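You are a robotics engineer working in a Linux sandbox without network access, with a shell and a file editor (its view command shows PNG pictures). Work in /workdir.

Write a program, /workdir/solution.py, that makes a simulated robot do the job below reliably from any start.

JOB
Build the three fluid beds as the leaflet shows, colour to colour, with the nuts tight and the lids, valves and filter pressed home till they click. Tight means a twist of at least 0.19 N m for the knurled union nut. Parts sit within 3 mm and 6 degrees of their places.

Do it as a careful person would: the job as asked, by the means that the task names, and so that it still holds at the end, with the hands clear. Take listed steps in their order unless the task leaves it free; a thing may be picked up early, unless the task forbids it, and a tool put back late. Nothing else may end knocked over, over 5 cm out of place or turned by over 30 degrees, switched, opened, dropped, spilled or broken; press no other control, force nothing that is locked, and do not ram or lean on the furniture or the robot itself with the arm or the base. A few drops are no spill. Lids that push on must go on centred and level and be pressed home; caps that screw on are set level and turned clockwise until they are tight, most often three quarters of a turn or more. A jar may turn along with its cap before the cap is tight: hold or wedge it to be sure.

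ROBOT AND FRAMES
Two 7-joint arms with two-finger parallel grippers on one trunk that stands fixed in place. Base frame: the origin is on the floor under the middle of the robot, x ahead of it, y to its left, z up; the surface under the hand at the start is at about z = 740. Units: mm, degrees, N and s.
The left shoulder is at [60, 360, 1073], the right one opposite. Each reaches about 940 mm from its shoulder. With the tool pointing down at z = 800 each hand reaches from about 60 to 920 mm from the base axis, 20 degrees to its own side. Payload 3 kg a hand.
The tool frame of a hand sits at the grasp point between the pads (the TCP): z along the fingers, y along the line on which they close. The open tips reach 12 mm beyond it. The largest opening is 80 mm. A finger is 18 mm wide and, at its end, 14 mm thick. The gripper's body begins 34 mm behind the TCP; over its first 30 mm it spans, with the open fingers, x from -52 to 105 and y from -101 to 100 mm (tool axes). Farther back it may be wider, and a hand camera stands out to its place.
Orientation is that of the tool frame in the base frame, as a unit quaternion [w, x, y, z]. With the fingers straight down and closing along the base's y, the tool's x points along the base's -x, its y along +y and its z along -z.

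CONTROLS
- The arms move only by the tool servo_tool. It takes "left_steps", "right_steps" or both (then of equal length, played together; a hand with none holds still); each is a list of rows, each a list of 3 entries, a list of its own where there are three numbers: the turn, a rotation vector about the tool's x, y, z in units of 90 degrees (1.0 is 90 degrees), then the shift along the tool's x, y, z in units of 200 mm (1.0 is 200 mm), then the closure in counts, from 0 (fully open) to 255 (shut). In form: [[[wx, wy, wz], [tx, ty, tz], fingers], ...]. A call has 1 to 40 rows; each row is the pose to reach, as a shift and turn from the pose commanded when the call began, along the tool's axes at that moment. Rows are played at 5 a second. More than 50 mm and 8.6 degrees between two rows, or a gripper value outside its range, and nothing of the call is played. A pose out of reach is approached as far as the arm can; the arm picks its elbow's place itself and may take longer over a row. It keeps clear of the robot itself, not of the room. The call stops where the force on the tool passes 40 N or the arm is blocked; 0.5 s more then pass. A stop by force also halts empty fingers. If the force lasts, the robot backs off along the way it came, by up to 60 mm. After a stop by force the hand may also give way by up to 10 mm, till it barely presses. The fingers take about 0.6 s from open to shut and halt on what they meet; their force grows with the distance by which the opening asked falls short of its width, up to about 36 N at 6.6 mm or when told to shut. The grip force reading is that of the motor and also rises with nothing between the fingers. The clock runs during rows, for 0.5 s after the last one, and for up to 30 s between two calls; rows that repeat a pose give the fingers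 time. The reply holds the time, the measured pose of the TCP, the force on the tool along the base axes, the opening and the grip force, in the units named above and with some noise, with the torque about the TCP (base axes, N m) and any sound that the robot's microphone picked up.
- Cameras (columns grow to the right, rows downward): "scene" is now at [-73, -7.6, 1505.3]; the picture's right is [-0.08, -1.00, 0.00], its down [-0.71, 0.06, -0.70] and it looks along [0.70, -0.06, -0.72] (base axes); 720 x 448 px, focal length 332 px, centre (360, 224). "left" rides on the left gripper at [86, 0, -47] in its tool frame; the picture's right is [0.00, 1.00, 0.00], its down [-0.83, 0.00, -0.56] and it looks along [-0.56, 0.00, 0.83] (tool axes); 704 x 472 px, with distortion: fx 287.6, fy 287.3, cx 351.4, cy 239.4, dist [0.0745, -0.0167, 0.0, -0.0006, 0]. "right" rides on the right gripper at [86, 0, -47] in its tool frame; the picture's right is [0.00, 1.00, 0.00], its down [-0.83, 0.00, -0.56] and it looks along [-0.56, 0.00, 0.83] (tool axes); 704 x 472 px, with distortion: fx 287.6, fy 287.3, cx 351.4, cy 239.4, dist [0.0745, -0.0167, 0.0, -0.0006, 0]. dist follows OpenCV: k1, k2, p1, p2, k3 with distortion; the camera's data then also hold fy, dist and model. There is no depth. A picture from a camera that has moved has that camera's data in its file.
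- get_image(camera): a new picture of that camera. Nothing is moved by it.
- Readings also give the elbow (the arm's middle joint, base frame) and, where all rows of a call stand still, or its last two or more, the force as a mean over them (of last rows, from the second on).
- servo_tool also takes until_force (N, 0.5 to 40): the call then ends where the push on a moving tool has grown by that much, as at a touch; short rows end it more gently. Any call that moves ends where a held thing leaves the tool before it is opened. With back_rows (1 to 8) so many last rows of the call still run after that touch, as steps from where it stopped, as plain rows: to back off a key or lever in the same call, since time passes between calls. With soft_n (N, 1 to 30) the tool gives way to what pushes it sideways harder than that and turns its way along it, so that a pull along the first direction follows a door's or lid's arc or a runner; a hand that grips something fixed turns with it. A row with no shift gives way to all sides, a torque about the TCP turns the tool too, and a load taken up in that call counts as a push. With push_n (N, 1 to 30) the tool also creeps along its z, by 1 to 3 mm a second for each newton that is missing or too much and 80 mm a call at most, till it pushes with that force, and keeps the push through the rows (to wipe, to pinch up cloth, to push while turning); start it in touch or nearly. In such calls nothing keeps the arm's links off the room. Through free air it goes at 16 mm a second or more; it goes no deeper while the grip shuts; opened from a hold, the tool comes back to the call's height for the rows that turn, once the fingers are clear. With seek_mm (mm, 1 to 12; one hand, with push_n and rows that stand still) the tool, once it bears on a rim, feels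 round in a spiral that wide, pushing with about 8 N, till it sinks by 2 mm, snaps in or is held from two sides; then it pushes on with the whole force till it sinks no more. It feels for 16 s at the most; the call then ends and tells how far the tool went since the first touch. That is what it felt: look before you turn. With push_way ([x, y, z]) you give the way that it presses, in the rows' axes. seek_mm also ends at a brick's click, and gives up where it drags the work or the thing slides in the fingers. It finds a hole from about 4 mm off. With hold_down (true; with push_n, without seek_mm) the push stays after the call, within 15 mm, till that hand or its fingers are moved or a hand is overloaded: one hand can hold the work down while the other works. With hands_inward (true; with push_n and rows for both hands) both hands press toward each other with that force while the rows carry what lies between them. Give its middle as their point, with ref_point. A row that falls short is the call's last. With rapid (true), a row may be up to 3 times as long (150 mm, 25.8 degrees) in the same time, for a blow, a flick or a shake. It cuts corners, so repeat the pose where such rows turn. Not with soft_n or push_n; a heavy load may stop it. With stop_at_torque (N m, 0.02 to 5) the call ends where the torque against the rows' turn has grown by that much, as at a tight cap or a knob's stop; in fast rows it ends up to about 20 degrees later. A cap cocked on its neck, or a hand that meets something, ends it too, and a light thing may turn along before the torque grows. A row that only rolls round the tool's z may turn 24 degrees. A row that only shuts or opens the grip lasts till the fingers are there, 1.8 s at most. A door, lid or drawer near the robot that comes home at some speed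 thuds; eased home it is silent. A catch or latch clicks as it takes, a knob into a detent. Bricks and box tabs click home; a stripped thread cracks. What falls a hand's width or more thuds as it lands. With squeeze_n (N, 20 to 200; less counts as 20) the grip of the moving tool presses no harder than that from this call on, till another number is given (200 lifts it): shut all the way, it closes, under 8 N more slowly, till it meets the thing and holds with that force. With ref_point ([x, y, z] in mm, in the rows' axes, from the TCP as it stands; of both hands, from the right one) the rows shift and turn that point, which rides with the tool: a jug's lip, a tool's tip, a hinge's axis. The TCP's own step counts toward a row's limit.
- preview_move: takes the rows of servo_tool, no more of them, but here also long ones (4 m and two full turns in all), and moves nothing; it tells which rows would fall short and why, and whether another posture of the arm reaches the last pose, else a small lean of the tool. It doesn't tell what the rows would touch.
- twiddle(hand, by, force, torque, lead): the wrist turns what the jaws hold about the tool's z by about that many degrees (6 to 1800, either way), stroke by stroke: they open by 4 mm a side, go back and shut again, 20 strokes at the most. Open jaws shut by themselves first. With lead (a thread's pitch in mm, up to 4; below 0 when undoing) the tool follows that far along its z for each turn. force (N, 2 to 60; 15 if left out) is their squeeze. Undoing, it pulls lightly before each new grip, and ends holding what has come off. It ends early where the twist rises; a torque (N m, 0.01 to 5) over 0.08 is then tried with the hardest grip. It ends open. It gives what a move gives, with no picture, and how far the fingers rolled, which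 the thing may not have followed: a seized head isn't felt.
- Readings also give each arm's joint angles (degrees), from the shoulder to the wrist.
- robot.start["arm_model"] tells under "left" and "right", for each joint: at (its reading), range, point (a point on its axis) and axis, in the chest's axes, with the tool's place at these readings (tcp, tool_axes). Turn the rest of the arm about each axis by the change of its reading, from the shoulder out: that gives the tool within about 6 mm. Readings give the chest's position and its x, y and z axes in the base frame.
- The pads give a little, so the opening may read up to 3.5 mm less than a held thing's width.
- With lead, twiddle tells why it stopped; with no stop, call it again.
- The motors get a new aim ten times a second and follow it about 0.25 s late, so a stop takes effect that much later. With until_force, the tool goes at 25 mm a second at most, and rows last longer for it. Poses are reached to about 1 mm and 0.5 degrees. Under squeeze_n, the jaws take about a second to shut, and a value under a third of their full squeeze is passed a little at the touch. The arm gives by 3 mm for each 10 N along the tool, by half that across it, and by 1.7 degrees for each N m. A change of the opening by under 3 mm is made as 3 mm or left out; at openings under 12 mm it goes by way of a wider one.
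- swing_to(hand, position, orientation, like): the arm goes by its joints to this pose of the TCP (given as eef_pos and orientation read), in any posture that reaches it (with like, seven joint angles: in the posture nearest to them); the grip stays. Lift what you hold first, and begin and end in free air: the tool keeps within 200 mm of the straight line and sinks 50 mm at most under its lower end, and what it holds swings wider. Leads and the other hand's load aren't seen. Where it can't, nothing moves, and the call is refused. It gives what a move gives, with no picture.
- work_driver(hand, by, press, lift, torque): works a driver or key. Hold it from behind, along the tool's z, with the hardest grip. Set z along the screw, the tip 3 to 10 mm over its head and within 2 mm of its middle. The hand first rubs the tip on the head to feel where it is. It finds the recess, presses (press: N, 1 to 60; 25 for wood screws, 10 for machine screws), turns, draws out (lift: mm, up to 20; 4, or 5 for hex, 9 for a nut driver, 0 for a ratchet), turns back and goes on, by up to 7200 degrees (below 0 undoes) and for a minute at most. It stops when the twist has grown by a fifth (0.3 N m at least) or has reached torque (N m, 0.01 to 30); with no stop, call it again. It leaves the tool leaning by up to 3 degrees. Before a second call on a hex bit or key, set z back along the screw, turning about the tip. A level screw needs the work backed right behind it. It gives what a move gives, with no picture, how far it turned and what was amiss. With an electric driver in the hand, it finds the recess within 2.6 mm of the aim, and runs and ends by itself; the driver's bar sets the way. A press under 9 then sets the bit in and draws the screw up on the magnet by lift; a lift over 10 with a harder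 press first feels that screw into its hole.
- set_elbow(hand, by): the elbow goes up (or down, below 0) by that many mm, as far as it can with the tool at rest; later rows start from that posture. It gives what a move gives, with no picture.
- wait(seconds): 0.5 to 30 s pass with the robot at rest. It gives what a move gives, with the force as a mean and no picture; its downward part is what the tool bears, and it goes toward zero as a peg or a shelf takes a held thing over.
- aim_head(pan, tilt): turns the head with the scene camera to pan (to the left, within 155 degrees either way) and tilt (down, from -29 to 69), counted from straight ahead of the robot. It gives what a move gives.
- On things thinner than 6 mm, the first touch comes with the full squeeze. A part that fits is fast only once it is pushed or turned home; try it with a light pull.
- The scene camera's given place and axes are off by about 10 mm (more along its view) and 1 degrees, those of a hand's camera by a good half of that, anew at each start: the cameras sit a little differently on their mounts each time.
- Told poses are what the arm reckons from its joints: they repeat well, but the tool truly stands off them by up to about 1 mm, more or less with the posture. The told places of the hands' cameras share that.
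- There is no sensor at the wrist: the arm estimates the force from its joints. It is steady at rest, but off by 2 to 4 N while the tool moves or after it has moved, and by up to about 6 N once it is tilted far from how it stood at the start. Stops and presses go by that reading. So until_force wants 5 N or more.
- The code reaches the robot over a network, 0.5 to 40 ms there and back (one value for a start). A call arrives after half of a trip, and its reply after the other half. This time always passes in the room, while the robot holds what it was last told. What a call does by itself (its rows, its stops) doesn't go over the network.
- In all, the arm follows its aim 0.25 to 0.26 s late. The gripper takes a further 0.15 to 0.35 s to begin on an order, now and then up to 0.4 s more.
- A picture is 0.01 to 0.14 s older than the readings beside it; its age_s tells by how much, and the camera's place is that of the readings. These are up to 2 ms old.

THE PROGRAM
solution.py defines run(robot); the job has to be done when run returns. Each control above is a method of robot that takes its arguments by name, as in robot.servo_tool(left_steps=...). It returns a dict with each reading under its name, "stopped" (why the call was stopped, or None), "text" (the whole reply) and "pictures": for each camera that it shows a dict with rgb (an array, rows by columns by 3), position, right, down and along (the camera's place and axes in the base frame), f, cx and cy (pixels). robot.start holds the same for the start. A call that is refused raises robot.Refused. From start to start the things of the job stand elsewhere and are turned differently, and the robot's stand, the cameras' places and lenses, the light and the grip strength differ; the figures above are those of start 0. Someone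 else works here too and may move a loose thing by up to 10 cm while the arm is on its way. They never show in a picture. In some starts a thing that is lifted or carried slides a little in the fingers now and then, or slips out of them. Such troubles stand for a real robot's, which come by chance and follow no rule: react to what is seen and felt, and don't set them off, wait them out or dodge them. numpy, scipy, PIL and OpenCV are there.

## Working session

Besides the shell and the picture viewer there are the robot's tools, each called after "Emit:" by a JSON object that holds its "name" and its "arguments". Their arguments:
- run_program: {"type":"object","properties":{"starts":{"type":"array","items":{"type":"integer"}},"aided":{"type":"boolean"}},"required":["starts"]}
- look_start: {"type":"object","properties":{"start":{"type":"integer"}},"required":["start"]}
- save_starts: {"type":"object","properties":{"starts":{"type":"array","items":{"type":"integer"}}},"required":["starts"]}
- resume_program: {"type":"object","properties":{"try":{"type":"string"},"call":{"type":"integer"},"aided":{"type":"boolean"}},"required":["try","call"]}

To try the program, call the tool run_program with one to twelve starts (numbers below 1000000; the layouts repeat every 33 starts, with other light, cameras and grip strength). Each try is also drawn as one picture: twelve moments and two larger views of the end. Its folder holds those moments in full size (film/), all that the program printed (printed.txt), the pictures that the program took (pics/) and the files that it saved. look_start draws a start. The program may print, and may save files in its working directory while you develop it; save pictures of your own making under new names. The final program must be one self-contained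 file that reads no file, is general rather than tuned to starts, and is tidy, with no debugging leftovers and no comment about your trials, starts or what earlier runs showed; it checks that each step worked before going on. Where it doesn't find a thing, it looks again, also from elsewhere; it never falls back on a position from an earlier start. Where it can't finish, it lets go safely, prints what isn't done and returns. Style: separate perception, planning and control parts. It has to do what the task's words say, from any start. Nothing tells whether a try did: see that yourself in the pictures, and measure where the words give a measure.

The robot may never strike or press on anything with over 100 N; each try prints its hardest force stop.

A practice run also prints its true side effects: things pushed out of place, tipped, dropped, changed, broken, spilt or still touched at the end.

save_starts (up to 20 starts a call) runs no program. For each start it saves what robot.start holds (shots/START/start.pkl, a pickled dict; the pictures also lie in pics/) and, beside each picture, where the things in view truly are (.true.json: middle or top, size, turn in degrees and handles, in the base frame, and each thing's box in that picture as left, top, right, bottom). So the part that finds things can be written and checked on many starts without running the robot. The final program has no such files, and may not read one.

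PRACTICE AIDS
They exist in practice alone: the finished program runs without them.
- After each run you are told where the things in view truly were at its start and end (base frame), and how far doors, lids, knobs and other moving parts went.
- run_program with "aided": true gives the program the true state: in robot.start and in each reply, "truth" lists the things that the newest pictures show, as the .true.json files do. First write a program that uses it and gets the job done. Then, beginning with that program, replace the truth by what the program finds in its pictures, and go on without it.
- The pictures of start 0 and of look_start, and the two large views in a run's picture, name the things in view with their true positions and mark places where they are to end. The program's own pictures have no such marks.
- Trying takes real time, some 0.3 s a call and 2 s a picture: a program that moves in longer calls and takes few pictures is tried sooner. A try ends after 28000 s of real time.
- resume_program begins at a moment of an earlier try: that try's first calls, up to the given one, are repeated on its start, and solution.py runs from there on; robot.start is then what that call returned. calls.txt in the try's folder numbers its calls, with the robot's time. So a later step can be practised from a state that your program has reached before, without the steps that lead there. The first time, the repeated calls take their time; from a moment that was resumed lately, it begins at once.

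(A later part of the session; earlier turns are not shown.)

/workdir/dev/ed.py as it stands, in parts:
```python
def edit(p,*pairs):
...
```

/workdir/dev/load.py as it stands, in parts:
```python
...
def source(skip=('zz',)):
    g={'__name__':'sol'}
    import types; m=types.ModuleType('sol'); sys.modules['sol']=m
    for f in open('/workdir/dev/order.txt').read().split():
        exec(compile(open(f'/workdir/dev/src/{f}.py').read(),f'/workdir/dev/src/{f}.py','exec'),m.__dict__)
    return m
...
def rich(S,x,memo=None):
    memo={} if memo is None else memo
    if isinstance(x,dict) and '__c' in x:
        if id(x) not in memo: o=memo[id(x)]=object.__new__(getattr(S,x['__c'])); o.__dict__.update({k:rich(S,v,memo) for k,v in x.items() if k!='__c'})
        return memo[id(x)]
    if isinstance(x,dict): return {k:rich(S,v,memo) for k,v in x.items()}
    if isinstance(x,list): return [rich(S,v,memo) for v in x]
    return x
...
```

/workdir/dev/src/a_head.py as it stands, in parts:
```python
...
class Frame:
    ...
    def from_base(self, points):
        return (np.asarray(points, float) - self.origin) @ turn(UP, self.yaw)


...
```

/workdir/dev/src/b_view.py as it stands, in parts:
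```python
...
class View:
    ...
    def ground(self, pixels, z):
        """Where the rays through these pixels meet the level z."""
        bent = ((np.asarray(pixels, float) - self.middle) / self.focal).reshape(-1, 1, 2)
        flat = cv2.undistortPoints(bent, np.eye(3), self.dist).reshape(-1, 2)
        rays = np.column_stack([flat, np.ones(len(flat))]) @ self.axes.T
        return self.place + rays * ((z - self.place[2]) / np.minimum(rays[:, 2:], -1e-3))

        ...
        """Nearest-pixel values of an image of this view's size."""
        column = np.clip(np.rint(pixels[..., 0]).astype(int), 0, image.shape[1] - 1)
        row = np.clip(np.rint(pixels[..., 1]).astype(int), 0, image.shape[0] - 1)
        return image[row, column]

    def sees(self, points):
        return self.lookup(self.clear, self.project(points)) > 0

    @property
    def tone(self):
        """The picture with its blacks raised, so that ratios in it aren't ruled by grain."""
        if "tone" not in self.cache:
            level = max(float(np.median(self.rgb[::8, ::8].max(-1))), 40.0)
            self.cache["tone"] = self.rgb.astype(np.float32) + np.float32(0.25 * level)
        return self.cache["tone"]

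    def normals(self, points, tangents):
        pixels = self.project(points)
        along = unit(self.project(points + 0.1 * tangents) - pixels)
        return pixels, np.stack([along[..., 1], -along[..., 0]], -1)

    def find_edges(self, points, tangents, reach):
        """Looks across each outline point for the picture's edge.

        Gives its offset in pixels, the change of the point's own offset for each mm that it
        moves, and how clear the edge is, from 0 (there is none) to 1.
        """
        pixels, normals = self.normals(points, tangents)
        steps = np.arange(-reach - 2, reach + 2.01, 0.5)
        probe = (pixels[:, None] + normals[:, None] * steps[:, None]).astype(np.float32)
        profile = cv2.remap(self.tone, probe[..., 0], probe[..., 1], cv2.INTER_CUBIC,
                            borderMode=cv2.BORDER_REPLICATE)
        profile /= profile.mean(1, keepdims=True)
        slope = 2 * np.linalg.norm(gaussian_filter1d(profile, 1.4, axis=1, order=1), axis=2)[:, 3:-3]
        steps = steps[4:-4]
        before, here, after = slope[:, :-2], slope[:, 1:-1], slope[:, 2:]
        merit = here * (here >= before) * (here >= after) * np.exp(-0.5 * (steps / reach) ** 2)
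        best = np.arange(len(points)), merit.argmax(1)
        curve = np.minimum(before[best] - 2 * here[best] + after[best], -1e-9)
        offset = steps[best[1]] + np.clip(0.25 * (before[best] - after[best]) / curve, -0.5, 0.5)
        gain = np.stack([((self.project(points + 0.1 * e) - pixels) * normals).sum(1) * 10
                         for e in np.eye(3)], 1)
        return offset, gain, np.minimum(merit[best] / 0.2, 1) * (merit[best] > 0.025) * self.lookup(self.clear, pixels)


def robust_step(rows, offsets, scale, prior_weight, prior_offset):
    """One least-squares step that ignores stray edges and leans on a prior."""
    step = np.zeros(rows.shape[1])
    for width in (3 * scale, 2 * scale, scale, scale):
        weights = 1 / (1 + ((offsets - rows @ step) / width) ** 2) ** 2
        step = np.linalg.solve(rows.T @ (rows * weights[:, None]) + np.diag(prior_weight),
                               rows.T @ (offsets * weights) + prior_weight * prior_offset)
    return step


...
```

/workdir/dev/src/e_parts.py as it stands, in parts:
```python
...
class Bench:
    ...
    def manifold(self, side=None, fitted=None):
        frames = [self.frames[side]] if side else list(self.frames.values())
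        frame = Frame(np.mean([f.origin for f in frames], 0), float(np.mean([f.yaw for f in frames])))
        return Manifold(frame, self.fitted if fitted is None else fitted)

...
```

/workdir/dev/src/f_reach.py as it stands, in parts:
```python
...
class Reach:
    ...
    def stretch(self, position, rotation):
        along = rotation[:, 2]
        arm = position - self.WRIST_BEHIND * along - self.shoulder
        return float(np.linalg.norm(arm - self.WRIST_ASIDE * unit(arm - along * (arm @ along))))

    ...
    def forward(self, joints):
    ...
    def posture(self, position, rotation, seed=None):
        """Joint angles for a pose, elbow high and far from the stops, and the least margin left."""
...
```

View /tmp/m.png

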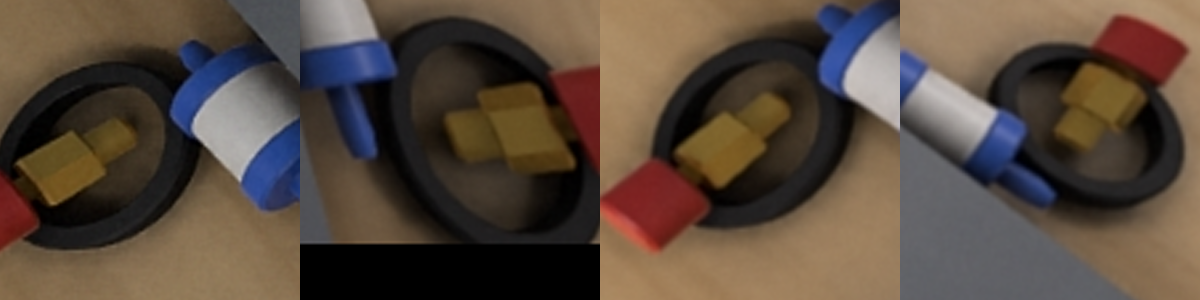

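```bash
cd /workdir; grep -c "left the tool" runs/021_start*/log.txt; grep -h -o "heard.*" runs/021_start*/log.txt | sort | uniq -c; grep -n "left the tool" runs/0*_start*/log.txt | cut -c1-200 | head -20; grep -n "tighten" -A22 runs/021_start4/log.txt | head -40 | cut -c1-210
```

```text
runs/021_start0/log.txt:0
runs/021_start1/log.txt:0
runs/021_start2/log.txt:0
runs/021_start3/log.txt:0
runs/021_start4/log.txt:11
runs/021_start5/log.txt:0
runs/021_start7/log.txt:0
runs/021_start8/log.txt:0
     10 heard: snap
runs/015_start6/log.txt:285: 395    666      . servo r 8 stop_at [598.  153.8 796.6] F [-11.4  -0.7   1.6] Mz -0.36 w 37.8 q [ 89  80 -57  72  10  54  96] STOP stopped in row 8 (right hand): the held 
runs/015_start6/log.txt:405: 512   1081      . servo r 8 stop_at [594.2 153.7 796. ] F [-11.5   2.3  -1. ] Mz -0.1 w 27.6 q [ 91  81 -59  75  13  51  94] STOP stopped in row 8 (right hand): the held t
runs/015_start6/log.txt:522: 626   1479      . servo r 8 stop_at [594.7 153.7 796.2] F [-11.5   1.4   2.1] Mz -0.05 w 28.5 q [ 88  77 -54  74   4  51  98] STOP stopped in row 8 (right hand): the held 
runs/015_start6/log.txt:792: 890   2444      . servo r 8 stop_at [593.9 154.2 796. ] F [-4.   1.  -2.4] Mz 0.08 w 26.1 q [ 90  80 -58  74  11  52  95] STOP stopped in row 8 (right hand): the held thin
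runs/021_start4/log.txt:925: 582    983      . servo r 7 stop_at [590.8 206.2 796.7] F [-1.7  0.2  2.6] Mz 0.0 w 0.0 q [ 83  80 -50  59   1  57  99] STOP stopped in row 7 (right hand): the held thing 
runs/021_start4/log.txt:954: 604   1028      . servo r 7 stop_at [589.8 205.2 800.1] F [-1.6  0.3  0.7] Mz 0.13 w 0.0 q [ 82  77 -47  60  -4  57 101] STOP stopped in row 7 (right hand): the held thing
runs/021_start4/log.txt:964: 612   1042      . servo r 7 stop_at [583.9 189.1 795.2] F [-14.7   1.    1.5] Mz 0.17 w 0.0 q [ 89  69 -49  89 -12  20  91] STOP stopped in row 4 (right hand): the held th
runs/021_start4/log.txt:994: 636   1082      . servo r 7 stop_at [589.3 203.6 796.5] F [-0.8 -0.7  2.1] Mz 0.1 w 0.0 q [ 85  77 -49  66  -3  51  98] STOP stopped in row 7 (right hand): the held thing 
runs/021_start4/log.txt:999: 640   1089      . servo r 7 stop_at [590.8 206.6 797.7] F [-2.7 -0.5  2.3] Mz 0.15 w 0.0 q [ 82  79 -49  59  -1  57 100] STOP stopped in row 7 (right hand): the held thing
runs/021_start4/log.txt:1020: 656   1122      . servo r 7 stop_at [590.4 205.6 798.9] F [ 0.7 -2.1  2.1] Mz 0.2 w 0.0 q [ 83  79 -50  61   0  56  99] STOP stopped in row 7 (right hand): the held thing
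runs/021_start4/log.txt:1025: 660   1129      . servo r 7 stop_at [590.9 206.2 798.7] F [-1.8  0.6  2.7] Mz 0.23 w 0.0 q [ 83  80 -50  59   0  58  99] STOP stopped in row 7 (right hand): the held thin
runs/021_start4/log.txt:1034: 667   1142      . servo r 7 stop_at [589.6 204.7 798.7] F [-1.3  1.1  1.9] Mz 0.24 w 0.0 q [ 84  79 -50  62   1  56  99] STOP stopped in row 7 (right hand): the held thin
runs/021_start4/log.txt:1039: 671   1151      . servo r 7 stop_at [591.5 207.  796.8] F [ 0.  -1.2  0.3] Mz 0.27 w 0.0 q [ 83  80 -50  60   1  57  99] STOP stopped in row 7 (right hand): the held thin
runs/021_start4/log.txt:1052: 681   1172      . servo r 7 stop_at [590.  205.  799.5] F [-3.4  0.7  1.7] Mz 0.28 w 0.0 q [ 84  80 -51  61   1  56  98] STOP stopped in row 7 (right hand): the held thin
runs/021_start4/log.txt:1057: 685   1182      . servo r 7 stop_at [590.8 206.6 799.4] F [-1.2 -1.2  2.3] Mz 0.27 w 0.0 q [ 83  80 -51  60   2  57  98] STOP stopped in row 7 (right hand): the held thin
806: 491    774   tighten nut [ 0.  95.  32.7] t0 h0
807- 492    776      . servo r 8 [607.1 185.  907.2] F [ 0.  -1.4  1.4] Mz 0.13 w 68.0 q [ 80  56 -45  79  18  46  58] 
808- 493    778      . swing r 0 [606.8 184.2 907.1] F [ 1.4 -1.7  1. ] Mz 0.29 w 68.0 q [ 89  59 -50  88 -14  32  87] 
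809- 494    779      . servo r 2 [607.5 184.3 857.6] F [ 1.  -1.8  1.1] Mz 0.14 w 68.0 q [ 87  64 -49  86 -13  30  90] 
810- 495    782      . servo r 14 until_f [607.7 184.4 797.5] F [ 1.1 -1.5  1.1] Mz 0.24 w 68.0 q [ 85  71 -47  82 -12  28  93] 
811- 496    784      . servo r 5 [607.1 178.1 798.1] F [ 2.  -1.4  2.6] Mz 0.16 w 65.0 q [ 85  68 -48  93 -19   4  85] 
812- 497    786      . servo r 2 [607.  178.5 798.2] F [2.7 1.2 2.5] Mz 0.29 w 55.5 q [ 85  68 -48  93 -19   4  85] 
813- 498    788      . servo r 7 stop_at [610.2 191.2 797.5] F [3.2 1.1 2.7] Mz 0.38 w 55.5 q [ 79  78 -47  59  -5  56 101] 
814- 498    788    twist 0.06 
815- 499    791      . servo r 8 [607.4 177.4 797.9] F [ 1.8 -0.6  1.1] Mz 0.36 w 66.5 q [ 85  68 -48  93 -18   4  85] 
816- 500    793      . servo r 2 [606.8 178.2 797.7] F [2.5 1.9 0.8] Mz 0.2 w 56.2 q [ 85  68 -48  93 -18   4  85] 
817- 501    795      . servo r 7 stop_at [608.4 192.2 797.4] F [-1.  2.  4.] Mz 0.23 w 55.1 q [ 79  78 -47  59  -5  57 101] 
818- 501    795    twist 0.04 
819- 502    798      . servo r 8 [606.5 177.8 797.1] F [ 1.2 -1.6  1.4] Mz 0.3 w 66.1 q [ 85  68 -48  93 -18   3  85] 
820- 503    800      . servo r 2 [604.9 178.5 796.9] F [-2.9 -1.8  2. ] Mz 0.27 w 55.1 q [ 85  68 -48  93 -18   3  84] 
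821- 504    802      . servo r 7 stop_at [607.5 193.7 796.7] F [-2.3  1.7  1.8] Mz 0.25 w 54.0 q [ 80  78 -47  59  -4  57 100] 
822- 504    802    twist -0.05 
823- 505    805      . servo r 8 [607.2 177.7 797.6] F [ 1.1 -1.5  0.8] Mz 0.35 w 66.1 q [ 85  68 -48  93 -17   4  84] 
824- 506    807      . servo r 2 [606.8 178.4 797.4] F [1.9 0.9 1. ] Mz 0.34 w 55.1 q [ 85  68 -48  93 -17   4  84] 
825- 507    809      . servo r 7 stop_at [610.  191.4 797. ] F [3.7 2.4 3.5] Mz 0.32 w 55.1 q [ 80  78 -47  60  -4  56 100] 
826- 507    809    twist -0.09 
827- 508    812      . servo r 8 [606.3 177.9 796.9] F [ 2.2 -0.3  1.5] Mz 0.2 w 66.1 q [ 85  68 -48  93 -17   4  84] 
828- 509    814      . servo r 2 [605.7 178.3 796.9] F [-1.2 -1.5  1.7] Mz 0.26 w 55.1 q [ 85  68 -48  93 -17   4  84] 
--
938: 590   1004   tighten nut [ 0.  95.  32.7] t0 h0
939- 591   1005      . swing r 0 [607.3 184.3 907.6] F [ 1.1 -2.4  1.1] Mz 0.23 w 68.0 q [ 89  59 -50  87 -13  32  87] 
940- 592   1006      . servo r 3 [606.9 184.  857.6] F [ 1.9 -1.4  2.1] Mz 0.19 w 68.0 q [ 87  64 -49  86 -13  30  89] 
941- 593   1010      . servo r 14 until_f [606.2 183.9 797.4] F [ 1.6 -1.9  1.7] Mz 0.2 w 68.0 q [ 85  70 -47  82 -12  28  93] 
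942- 594   1011      . servo r 5 [605.9 177.6 797.6] F [ 1.2 -0.9  2.3] Mz 0.11 w 65.0 q [ 84  67 -47  93 -19   4  84] 
943- 595   1013      . servo r 2 [605.7 178.1 797.6] F [2.3 1.1 2.2] Mz 0.1 w 55.1 q [ 84  67 -47  93 -19   3  84] 
944- 596   1014      . servo r 7 stop_at [600.6 179.1 798. ] F [-7.4 -3.   3.1] Mz -0.03 w 52.1 q [ 86  67 -48  93 -17   7  86] STOP stopped in row 2 (right hand): the torque grew by the amount asked; the comma
945- 596   1014    twist 0.50 
946- 597   1017      . servo r 2 [610.9 177.8 796.5] F [ 1.2 -2.   0.6] Mz 0.09 w 66.1 q [ 84  68 -48  92 -18   4  84] 
947- 598   1017      . servo r 1 [608.6 177.6 797.9] F [ 1.6 -1.9  0.5] Mz 0.08 w 66.1 q [ 84  68 -48  93 -18   3  84] 
948- 599   1019      . servo r 2 [608.3 178.4 797.6] F [-0.2  0.5  0.9] Mz 0.05 w 56.2 q [ 84  68 -48  92 -18   3  84] 
949- 600   1020      . servo r 7 stop_at [598.9 180.9 798.1] F [-12.8  -4.4   3.7] Mz -0.18 w 50.2 q [ 87  68 -48  92 -15  11  87] STOP stopped in row 3 (right hand): the torque grew by the amount asked; the co
950- 600   1020    twist 0.50 
951- 601   1023      . servo r 3 [609.5 176.4 797.1] F [ 2.4 -0.9  2.4] Mz 0.08 w 65.7 q [ 85  68 -48  93 -17   3  84] 
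952- 602   1023      . servo r 1 [608.  177.8 797.4] F [ 2.6 -1.1  2.1] Mz 0.14 w 65.7 q [ 85  68 -48  93 -17   3  84] 
953- 603   1025      . servo r 2 [607.7 178.5 797.6] F [3.5 1.2 1.9] Mz 0.18 w 55.9 q [ 85  68 -48  93 -17   3  84] 
```

```bash
cd /workdir/dev; cat t_check.py; python - <<'E'
from load import *
S=source()
for n in (1,2,3,4,5,7,8):
    f=sorted(glob.glob(f'/workdir/runs/021_start{n}/ck*.pkl'),key=lambda f:int(f.split('ck')[-1][:-4]))
    if not f: continue
    st=rich(S,pickle.load(open(f[0],'rb'))); b=st['bench']; c=b.clutter
    P=b.manifold().frame.from_base(c.ground[c.to_edge>0])
    print(n,b.manifold().frame.origin,P.min(0)[:2],P.max(0)[:2])
r=st['arms']['left']['reach']; print(r.low,r.high)
for p in ([400,400,1050],[400,400,1200],[380,390,1250],[350,390,1300],[300,390,1300]):
    p=np.array(p,float); q,m=r.posture(p,S.TOOL_DOWN); print(p,q.round(),round(m),round(r.stretch(p,S.TOOL_DOWN)),r.forward(q)[2][3].round())
E
```

```text
from load import *
S=source(); ims=[]
for r in shots(S,sys.argv[1],'check','inspect'):
    v=r['view']; fr=r['frame']; sight=v.axes@S.unit([0,np.sin(np.radians(-11)),1])
    body=r.get('subject') or r['fitted'][-1]
    m=S.Manifold(S.refit_frame(v,fr,r['fitted'],[],fr.to_base(body.centre)),[b for b in r['fitted'] if b is not body])
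    t=time.time(); f=S.find_seated(v,body,m); t=time.time()-t
    if f is None: print(r['file'],body,'NONE'); continue
    _,cl,ms=S.fit_body([v],f,[m],(.1,5,3),(2,)); sh=np.mean((cl>0)&(ms<1))
    print(r['file'],str(body).ljust(12),m.frame.from_base(f.centre)-body.centre,'tilt %.1f edges %.2f col %.2f  %.2fs'%(f.tilt,sh,S.mean_match([v],f,[m])[0],t),m.frame.origin-fr.origin)
    ims.append(crop(S,v,[f],half=42,out=300,screens=[m]))
sheet(ims[:20],5)
for r in shots(S,sys.argv[1],'line_up','put_down'):
    v=r['view']; p,R,w=r['tool']; t=time.time(); h=S.find_held(v,r['held'],(p,R)); t=time.time()-t
    if h is None: print(r['file'],'NONE'); continue
    rng=np.random.default_rng(0); errs=[]
    for k in range(4):
        g=r['held'].carried(rng.uniform([-6,0,-8],[6,0,2]),S.turn([0,1,0],rng.uniform(-20,20))); h2=S.find_held(v,g,(p,R))
        errs.append('none' if h2 is None else '%.1f/%.0f'%(np.linalg.norm(h2.centre-h.centre),S.angle_between(h2.axis,h.axis)))
    print(r['file'],str(h).ljust(12),h.centre-r['held'].centre,np.degrees(h.axis-r['held'].axis),'%.2fs'%t,*errs)
1 [626.9  -14.04 768.2 ] [-382.34 -661.3 ] [398.23 541.37]
2 [627.06  85.74 768.35] [-379.34 -662.01] [403.31 545.07]
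3 [627.78 -15.24 768.42] [-380.07 -660.03] [396.06 540.04]
4 [626.28  85.82 768.4 ] [-380.03 -660.02] [396.03 544.01]
5 [626.14 -14.36 767.91] [-380.51 -660.31] [396.43 544.17]
7 [627.42 -15.49 768.19] [-375.98 -660.55] [397.18 540.68]
8 [626.59 -14.38 768.31] [-381.41 -660.69] [397.17 540.73]
[-164.  -99. -164.    6. -164.  -33. -209.] [164.  99. 164. 174. 164. 179. 119.]
[ 400.  400. 1050.] [ -7. -36.   0. 156.   0.  60.  -7.] 18 314 [ -59.  345. 1377.]
[ 400.  400. 1200.] [ -7. -39.   0. 136.   0.  83.  -7.] 38 420 [ -76.  343. 1370.]
[ 380.  390. 1250.] [ -6. -42.   0. 130.   0.  92.  -6.] 44 449 [ -87.  345. 1364.]
[ 350.  390. 1300.] [ -6. -44.   0. 124.   0. 100.  -6.] 50 479 [ -99.  342. 1358.]
[ 300.  390. 1300.] [ -8. -52.   0. 128.   0. 104.  -7.] 46 460 [-136.  334. 1333.]
```

```bash
cd /workdir; sed -n 905,937p runs/021_start4/log.txt | cut -c1-250 | sed 's/  */ /g'; for n in 1 2 3 4 5 7 8; do echo "-- $n"; awk '/tighten nut/{printf "\n%s %s: ", $1, $6 $7} /servo . .* stop_at/{side=$5} /twist/{printf "%s ", substr($4,1,length($4)-1)} /look inspect/{if(side)printf "[%s]",side; side=""}' runs/021_start$n/log.txt | sed 's/0\././g' | awk '{s=$1" "$2" n="NF-3; for(i=(NF>12?NF-10:3);i<=NF;i++) s=s" "$i; print s}' | grep -v "n=-"; done
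```

```text
 567 948 . servo r 7 stop_at [609.3 192.2 797. ] F [0.1 1. 2.8] Mz 0.47 w 55.1 q [ 81 80 -50 59 0 57 99] 
 567 948 twist 0.10 
 568 952 . servo r 8 [606.9 178.5 797.4] F [ 1.5 -2.2 0.7] Mz 0.18 w 66.1 q [ 86 69 -49 93 -11 3 79] 
 569 953 . servo r 2 [607.1 178.4 797.3] F [2.2 0. 0.5] Mz 0.2 w 55.5 q [ 86 69 -49 93 -11 4 79] 
 570 955 . servo r 7 stop_at [610.3 191.4 796.8] F [2. 0.8 2.4] Mz 0.3 w 55.5 q [ 81 80 -51 59 0 56 98] 
 570 955 twist 0.06 
 571 958 . servo r 8 [607.7 177.7 797.2] F [ 2.4 -1.3 0.7] Mz 0.11 w 65.7 q [ 86 69 -49 93 -11 3 79] 
 572 960 . servo r 2 [606.3 178.2 797.4] F [ 0. -0.4 0.5] Mz 0.17 w 55.9 q [ 86 69 -49 93 -11 3 78] 
 573 962 . servo r 7 stop_at [609.5 191.5 796.9] F [1.5 2.4 3.9] Mz 0.1 w 55.9 q [ 81 80 -51 59 1 56 98] 
 573 962 twist -0.13 
 574 965 . servo r 8 [607. 177.5 797.4] F [ 1.7 -1.3 0.6] Mz 0.23 w 65.7 q [ 86 69 -49 93 -10 3 79] 
 575 967 . servo r 2 [605.9 178.5 797.4] F [0.2 0.2 1.2] Mz 0.24 w 55.9 q [ 86 69 -49 93 -10 3 78] 
 576 969 . servo r 7 stop_at [608.2 193.1 796.9] F [-1.9 2.4 1.7] Mz 0.1 w 54.7 q [ 82 80 -51 60 1 56 98] 
 576 969 twist -0.15 
 577 972 . servo r 8 [606.8 177.9 797. ] F [ 2.2 -0.9 0.5] Mz 0.07 w 65.7 q [ 86 70 -49 93 -10 3 78] 
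 578 974 . servo r 2 [606.6 178.2 797.2] F [2.3 1.9 0.4] Mz 0.27 w 55.5 q [ 86 69 -49 93 -10 3 78] 
 579 976 . servo r 7 stop_at [609.6 191.8 796.7] F [0.2 2.1 1.9] Mz 0.53 w 55.5 q [ 82 80 -51 60 1 56 98] 
 579 976 twist 0.26 
 580 978 . servo r 8 [606.9 177.9 796.7] F [ 2.3 -0.4 1. ] Mz 0.03 w 66.1 q [ 86 70 -49 93 -10 3 78] 
 581 980 . servo r 2 [606.5 178. 796.4] F [2.2 2.1 1.6] Mz 0.23 w 56.2 q [ 86 70 -49 93 -10 3 78] 
 582 983 . servo r 7 stop_at [590.8 206.2 796.7] F [-1.7 0.2 2.6] Mz 0.0 w 0.0 q [ 83 80 -50 59 1 57 99] STOP stopped in row 7 (right hand): the held thing left the tool; the commanded pose is now the measured one
 582 983 twist -0.16 
 583 986 . servo r 8 [608. 177.1 797.9] F [ 2.2 -0.3 1.3] Mz 0.06 w 66.1 q [ 86 69 -49 93 -10 3 78] 
 584 988 . servo r 2 [607.5 178.3 798. ] F [1.1 2.6 1.3] Mz 0.31 w 55.9 q [ 86 69 -49 93 -10 3 78] 
 585 990 . servo r 7 stop_at [595.8 200.1 797.9] F [-29.8 3.9 3.2] Mz 0.43 w 36.1 q [ 83 80 -51 61 1 55 98] 
 585 990 twist 0.64 
 586 994 . servo r 8 [607.7 176.6 797.7] F [ 1.8 -2.2 0.9] Mz 0.29 w 66.1 q [ 86 69 -49 93 -10 3 78] 
 587 996 . servo r 2 [607.6 178.5 798. ] F [-0.2 0.1 1.1] Mz 0.14 w 55.9 q [ 86 69 -49 93 -10 3 78] 
 588 1000 . servo r 7 stop_at [590.3 205.3 797. ] F [-1.8 2.4 -0.1] Mz 0.23 w 0.4 q [ 84 79 -50 62 1 54 98] STOP stopped in row 7 (right hand): the force on the tool passed its limit at 47 N (the readings are from after the stop); the c
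 589 1002 . servo r 5 [608.2 184. 797.9] F [ 0.4 -1.4 2. ] Mz 0.26 w 68.0 q [ 88 73 -51 82 -4 28 89] 
 590 1004 . servo r 6 [608.3 184.1 907.5] F [ 1. -2.3 0.7] Mz 0.28 w 68.0 q [ 91 62 -54 88 -6 32 83] 
 590 1004 TROUBLE the right arm was stopped: stopped in row 7 (right hand): the force on the tool passed its limit at 47 N (the readings are from after the stop); the commanded pose is now the measured one
 590 1004 find_missing [608.3 184.1 907.5]
-- 1
-- 2
-- 3
358 .95.: n=31 .1 -.0 -.0 -.0 -.2 -.1 -.0 -.0 .5 .5 [r]
466 ..: n=100 .0 .1 .1 .0 .1 -.0 .3 .1 .5 .5 [l]
810 .-95.: n=30 -.0 -.2 -.1 -.1 -.0 .1 -.1 .0 .5 .5 [l]
-- 4
491 .95.: n=29 .1 .0 -.0 -.2 .1 .0 -.1 -.1 .2 -.1 .6
590 .95.: n=26 .1 .1 .5 .0 -.0 .1 .5 .2 .1 .5 [r]
694 ..: n=100 .1 -.1 .1 .0 .1 .3 .4 .5 .1 .5 [r]
1023 .-95.: n=35 -.2 -.0 .0 .2 .1 -.0 .3 .0 .5 .5 [r]
-- 5
-- 7
513 .95.: n=31 -.3 -.1 .1 .0 -.0 -.0 .4 .3 .5 .5 [r]
621 ..: n=111 .5 .3 .1 -.0 .1 -.0 -.0 .1 .5 .5 [l]
1003 .-95.: n=30 .1 .0 .0 .0 .0 .0 -.0 -.0 .5 .5 [l]
-- 8
```

```bash
cd /workdir
ls runs/021_start7/film; rm -f /tmp/m.png; python - <<'E'
import cv2
im=cv2.imread('/workdir/runs/021_start7/film.png'); print(im.shape)
cv2.imwrite('/tmp/m.png',cv2.resize(im,None,fx=1300/im.shape[1],fy=1300/im.shape[1],interpolation=cv2.INTER_AREA))
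E
```

```text
00_0s.png
01_49s.png
02_136s.png
03_215s.png
04_334s.png
05_518s.png
06_796s.png
07_986s.png
08_1214s.png
09_1492s.png
10_1931s.png
11_2298s.png
(1000, 1280, 3)
```

View /tmp/m.png

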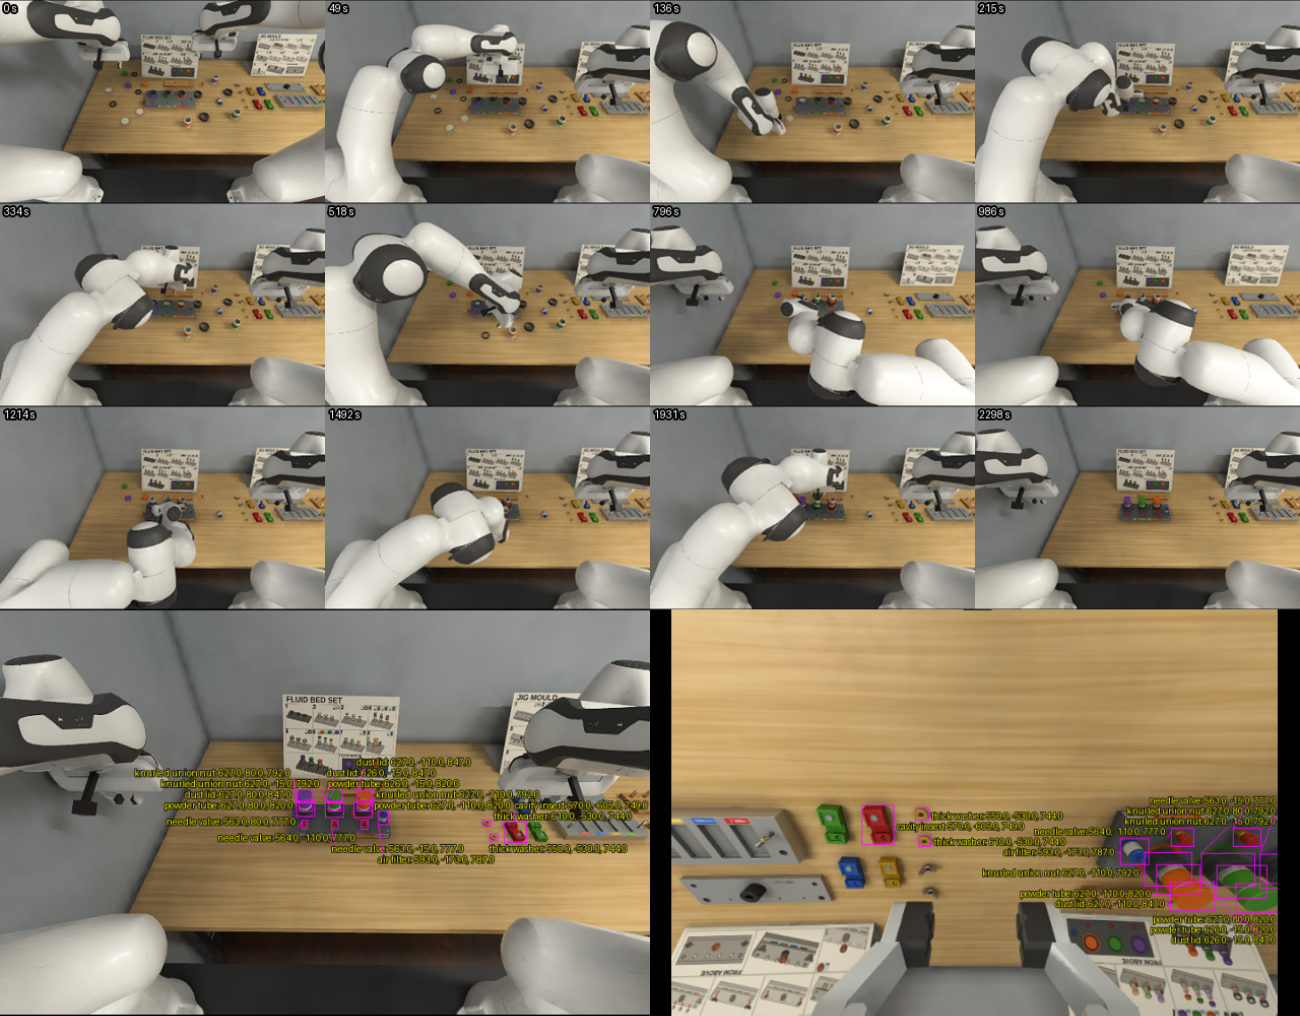

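```bash
cd /workdir/dev; cat ed.py; python - <<'E'
from ed import edit
edit('b_view.py',
(('    @property\n    def tone(self):','    def normals('),''),
('cv2.remap(self.tone,','cv2.remap(tone(self),'),
('def robust_step(','''@lru_cache(maxsize=8)
def tone(view):
    """The picture with its blacks raised, so that ratios in it aren't ruled by grain."""
    level = max(float(np.median(view.rgb[::8, ::8].max(-1))), 40.0)
    return view.rgb.astype(np.float32) + np.float32(0.25 * level)


def robust_step('''))
E
sed -n 62,80p src/b_view.py; grep -n "\.tone\|hues(" src/*.py
```

```text
def edit(p,*pairs):
    s=open('/workdir/dev/src/'+p).read()
    for a,b in pairs:
        if isinstance(a,tuple):
            i=s.index(a[0]); j=s.index(a[1],i) if a[1] else len(s); s=s[:i]+b+s[j:]
        else:
            assert s.count(a)==1,(p,a,s.count(a)); s=s.replace(a,b)
    open('/workdir/dev/src/'+p,'w').write(s)
        """Nearest-pixel values of an image of this view's size."""
        column = np.clip(np.rint(pixels[..., 0]).astype(int), 0, image.shape[1] - 1)
        row = np.clip(np.rint(pixels[..., 1]).astype(int), 0, image.shape[0] - 1)
        return image[row, column]

    def sees(self, points):
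        return self.lookup(self.clear, self.project(points)) > 0

    def normals(self, points, tangents):
        pixels = self.project(points)
        along = unit(self.project(points + 0.1 * tangents) - pixels)
        return pixels, np.stack([along[..., 1], -along[..., 0]], -1)

    def find_edges(self, points, tangents, reach):
        """Looks across each outline point for the picture's edge.

        Gives its offset in pixels, the change of the point's own offset for each mm that it
        moves, and how clear the edge is, from 0 (there is none) to 1.
        """
src/b2_colour.py:9:def hues(view):
src/b2_colour.py:49:        view.cache[colour] = COLOUR_RULES[colour](*hues(view)).astype(np.float16)
src/d_manifold.py:50:    grey = cv2.GaussianBlur(np.log(view.tone).mean(2), (0, 0), 1.0)
```

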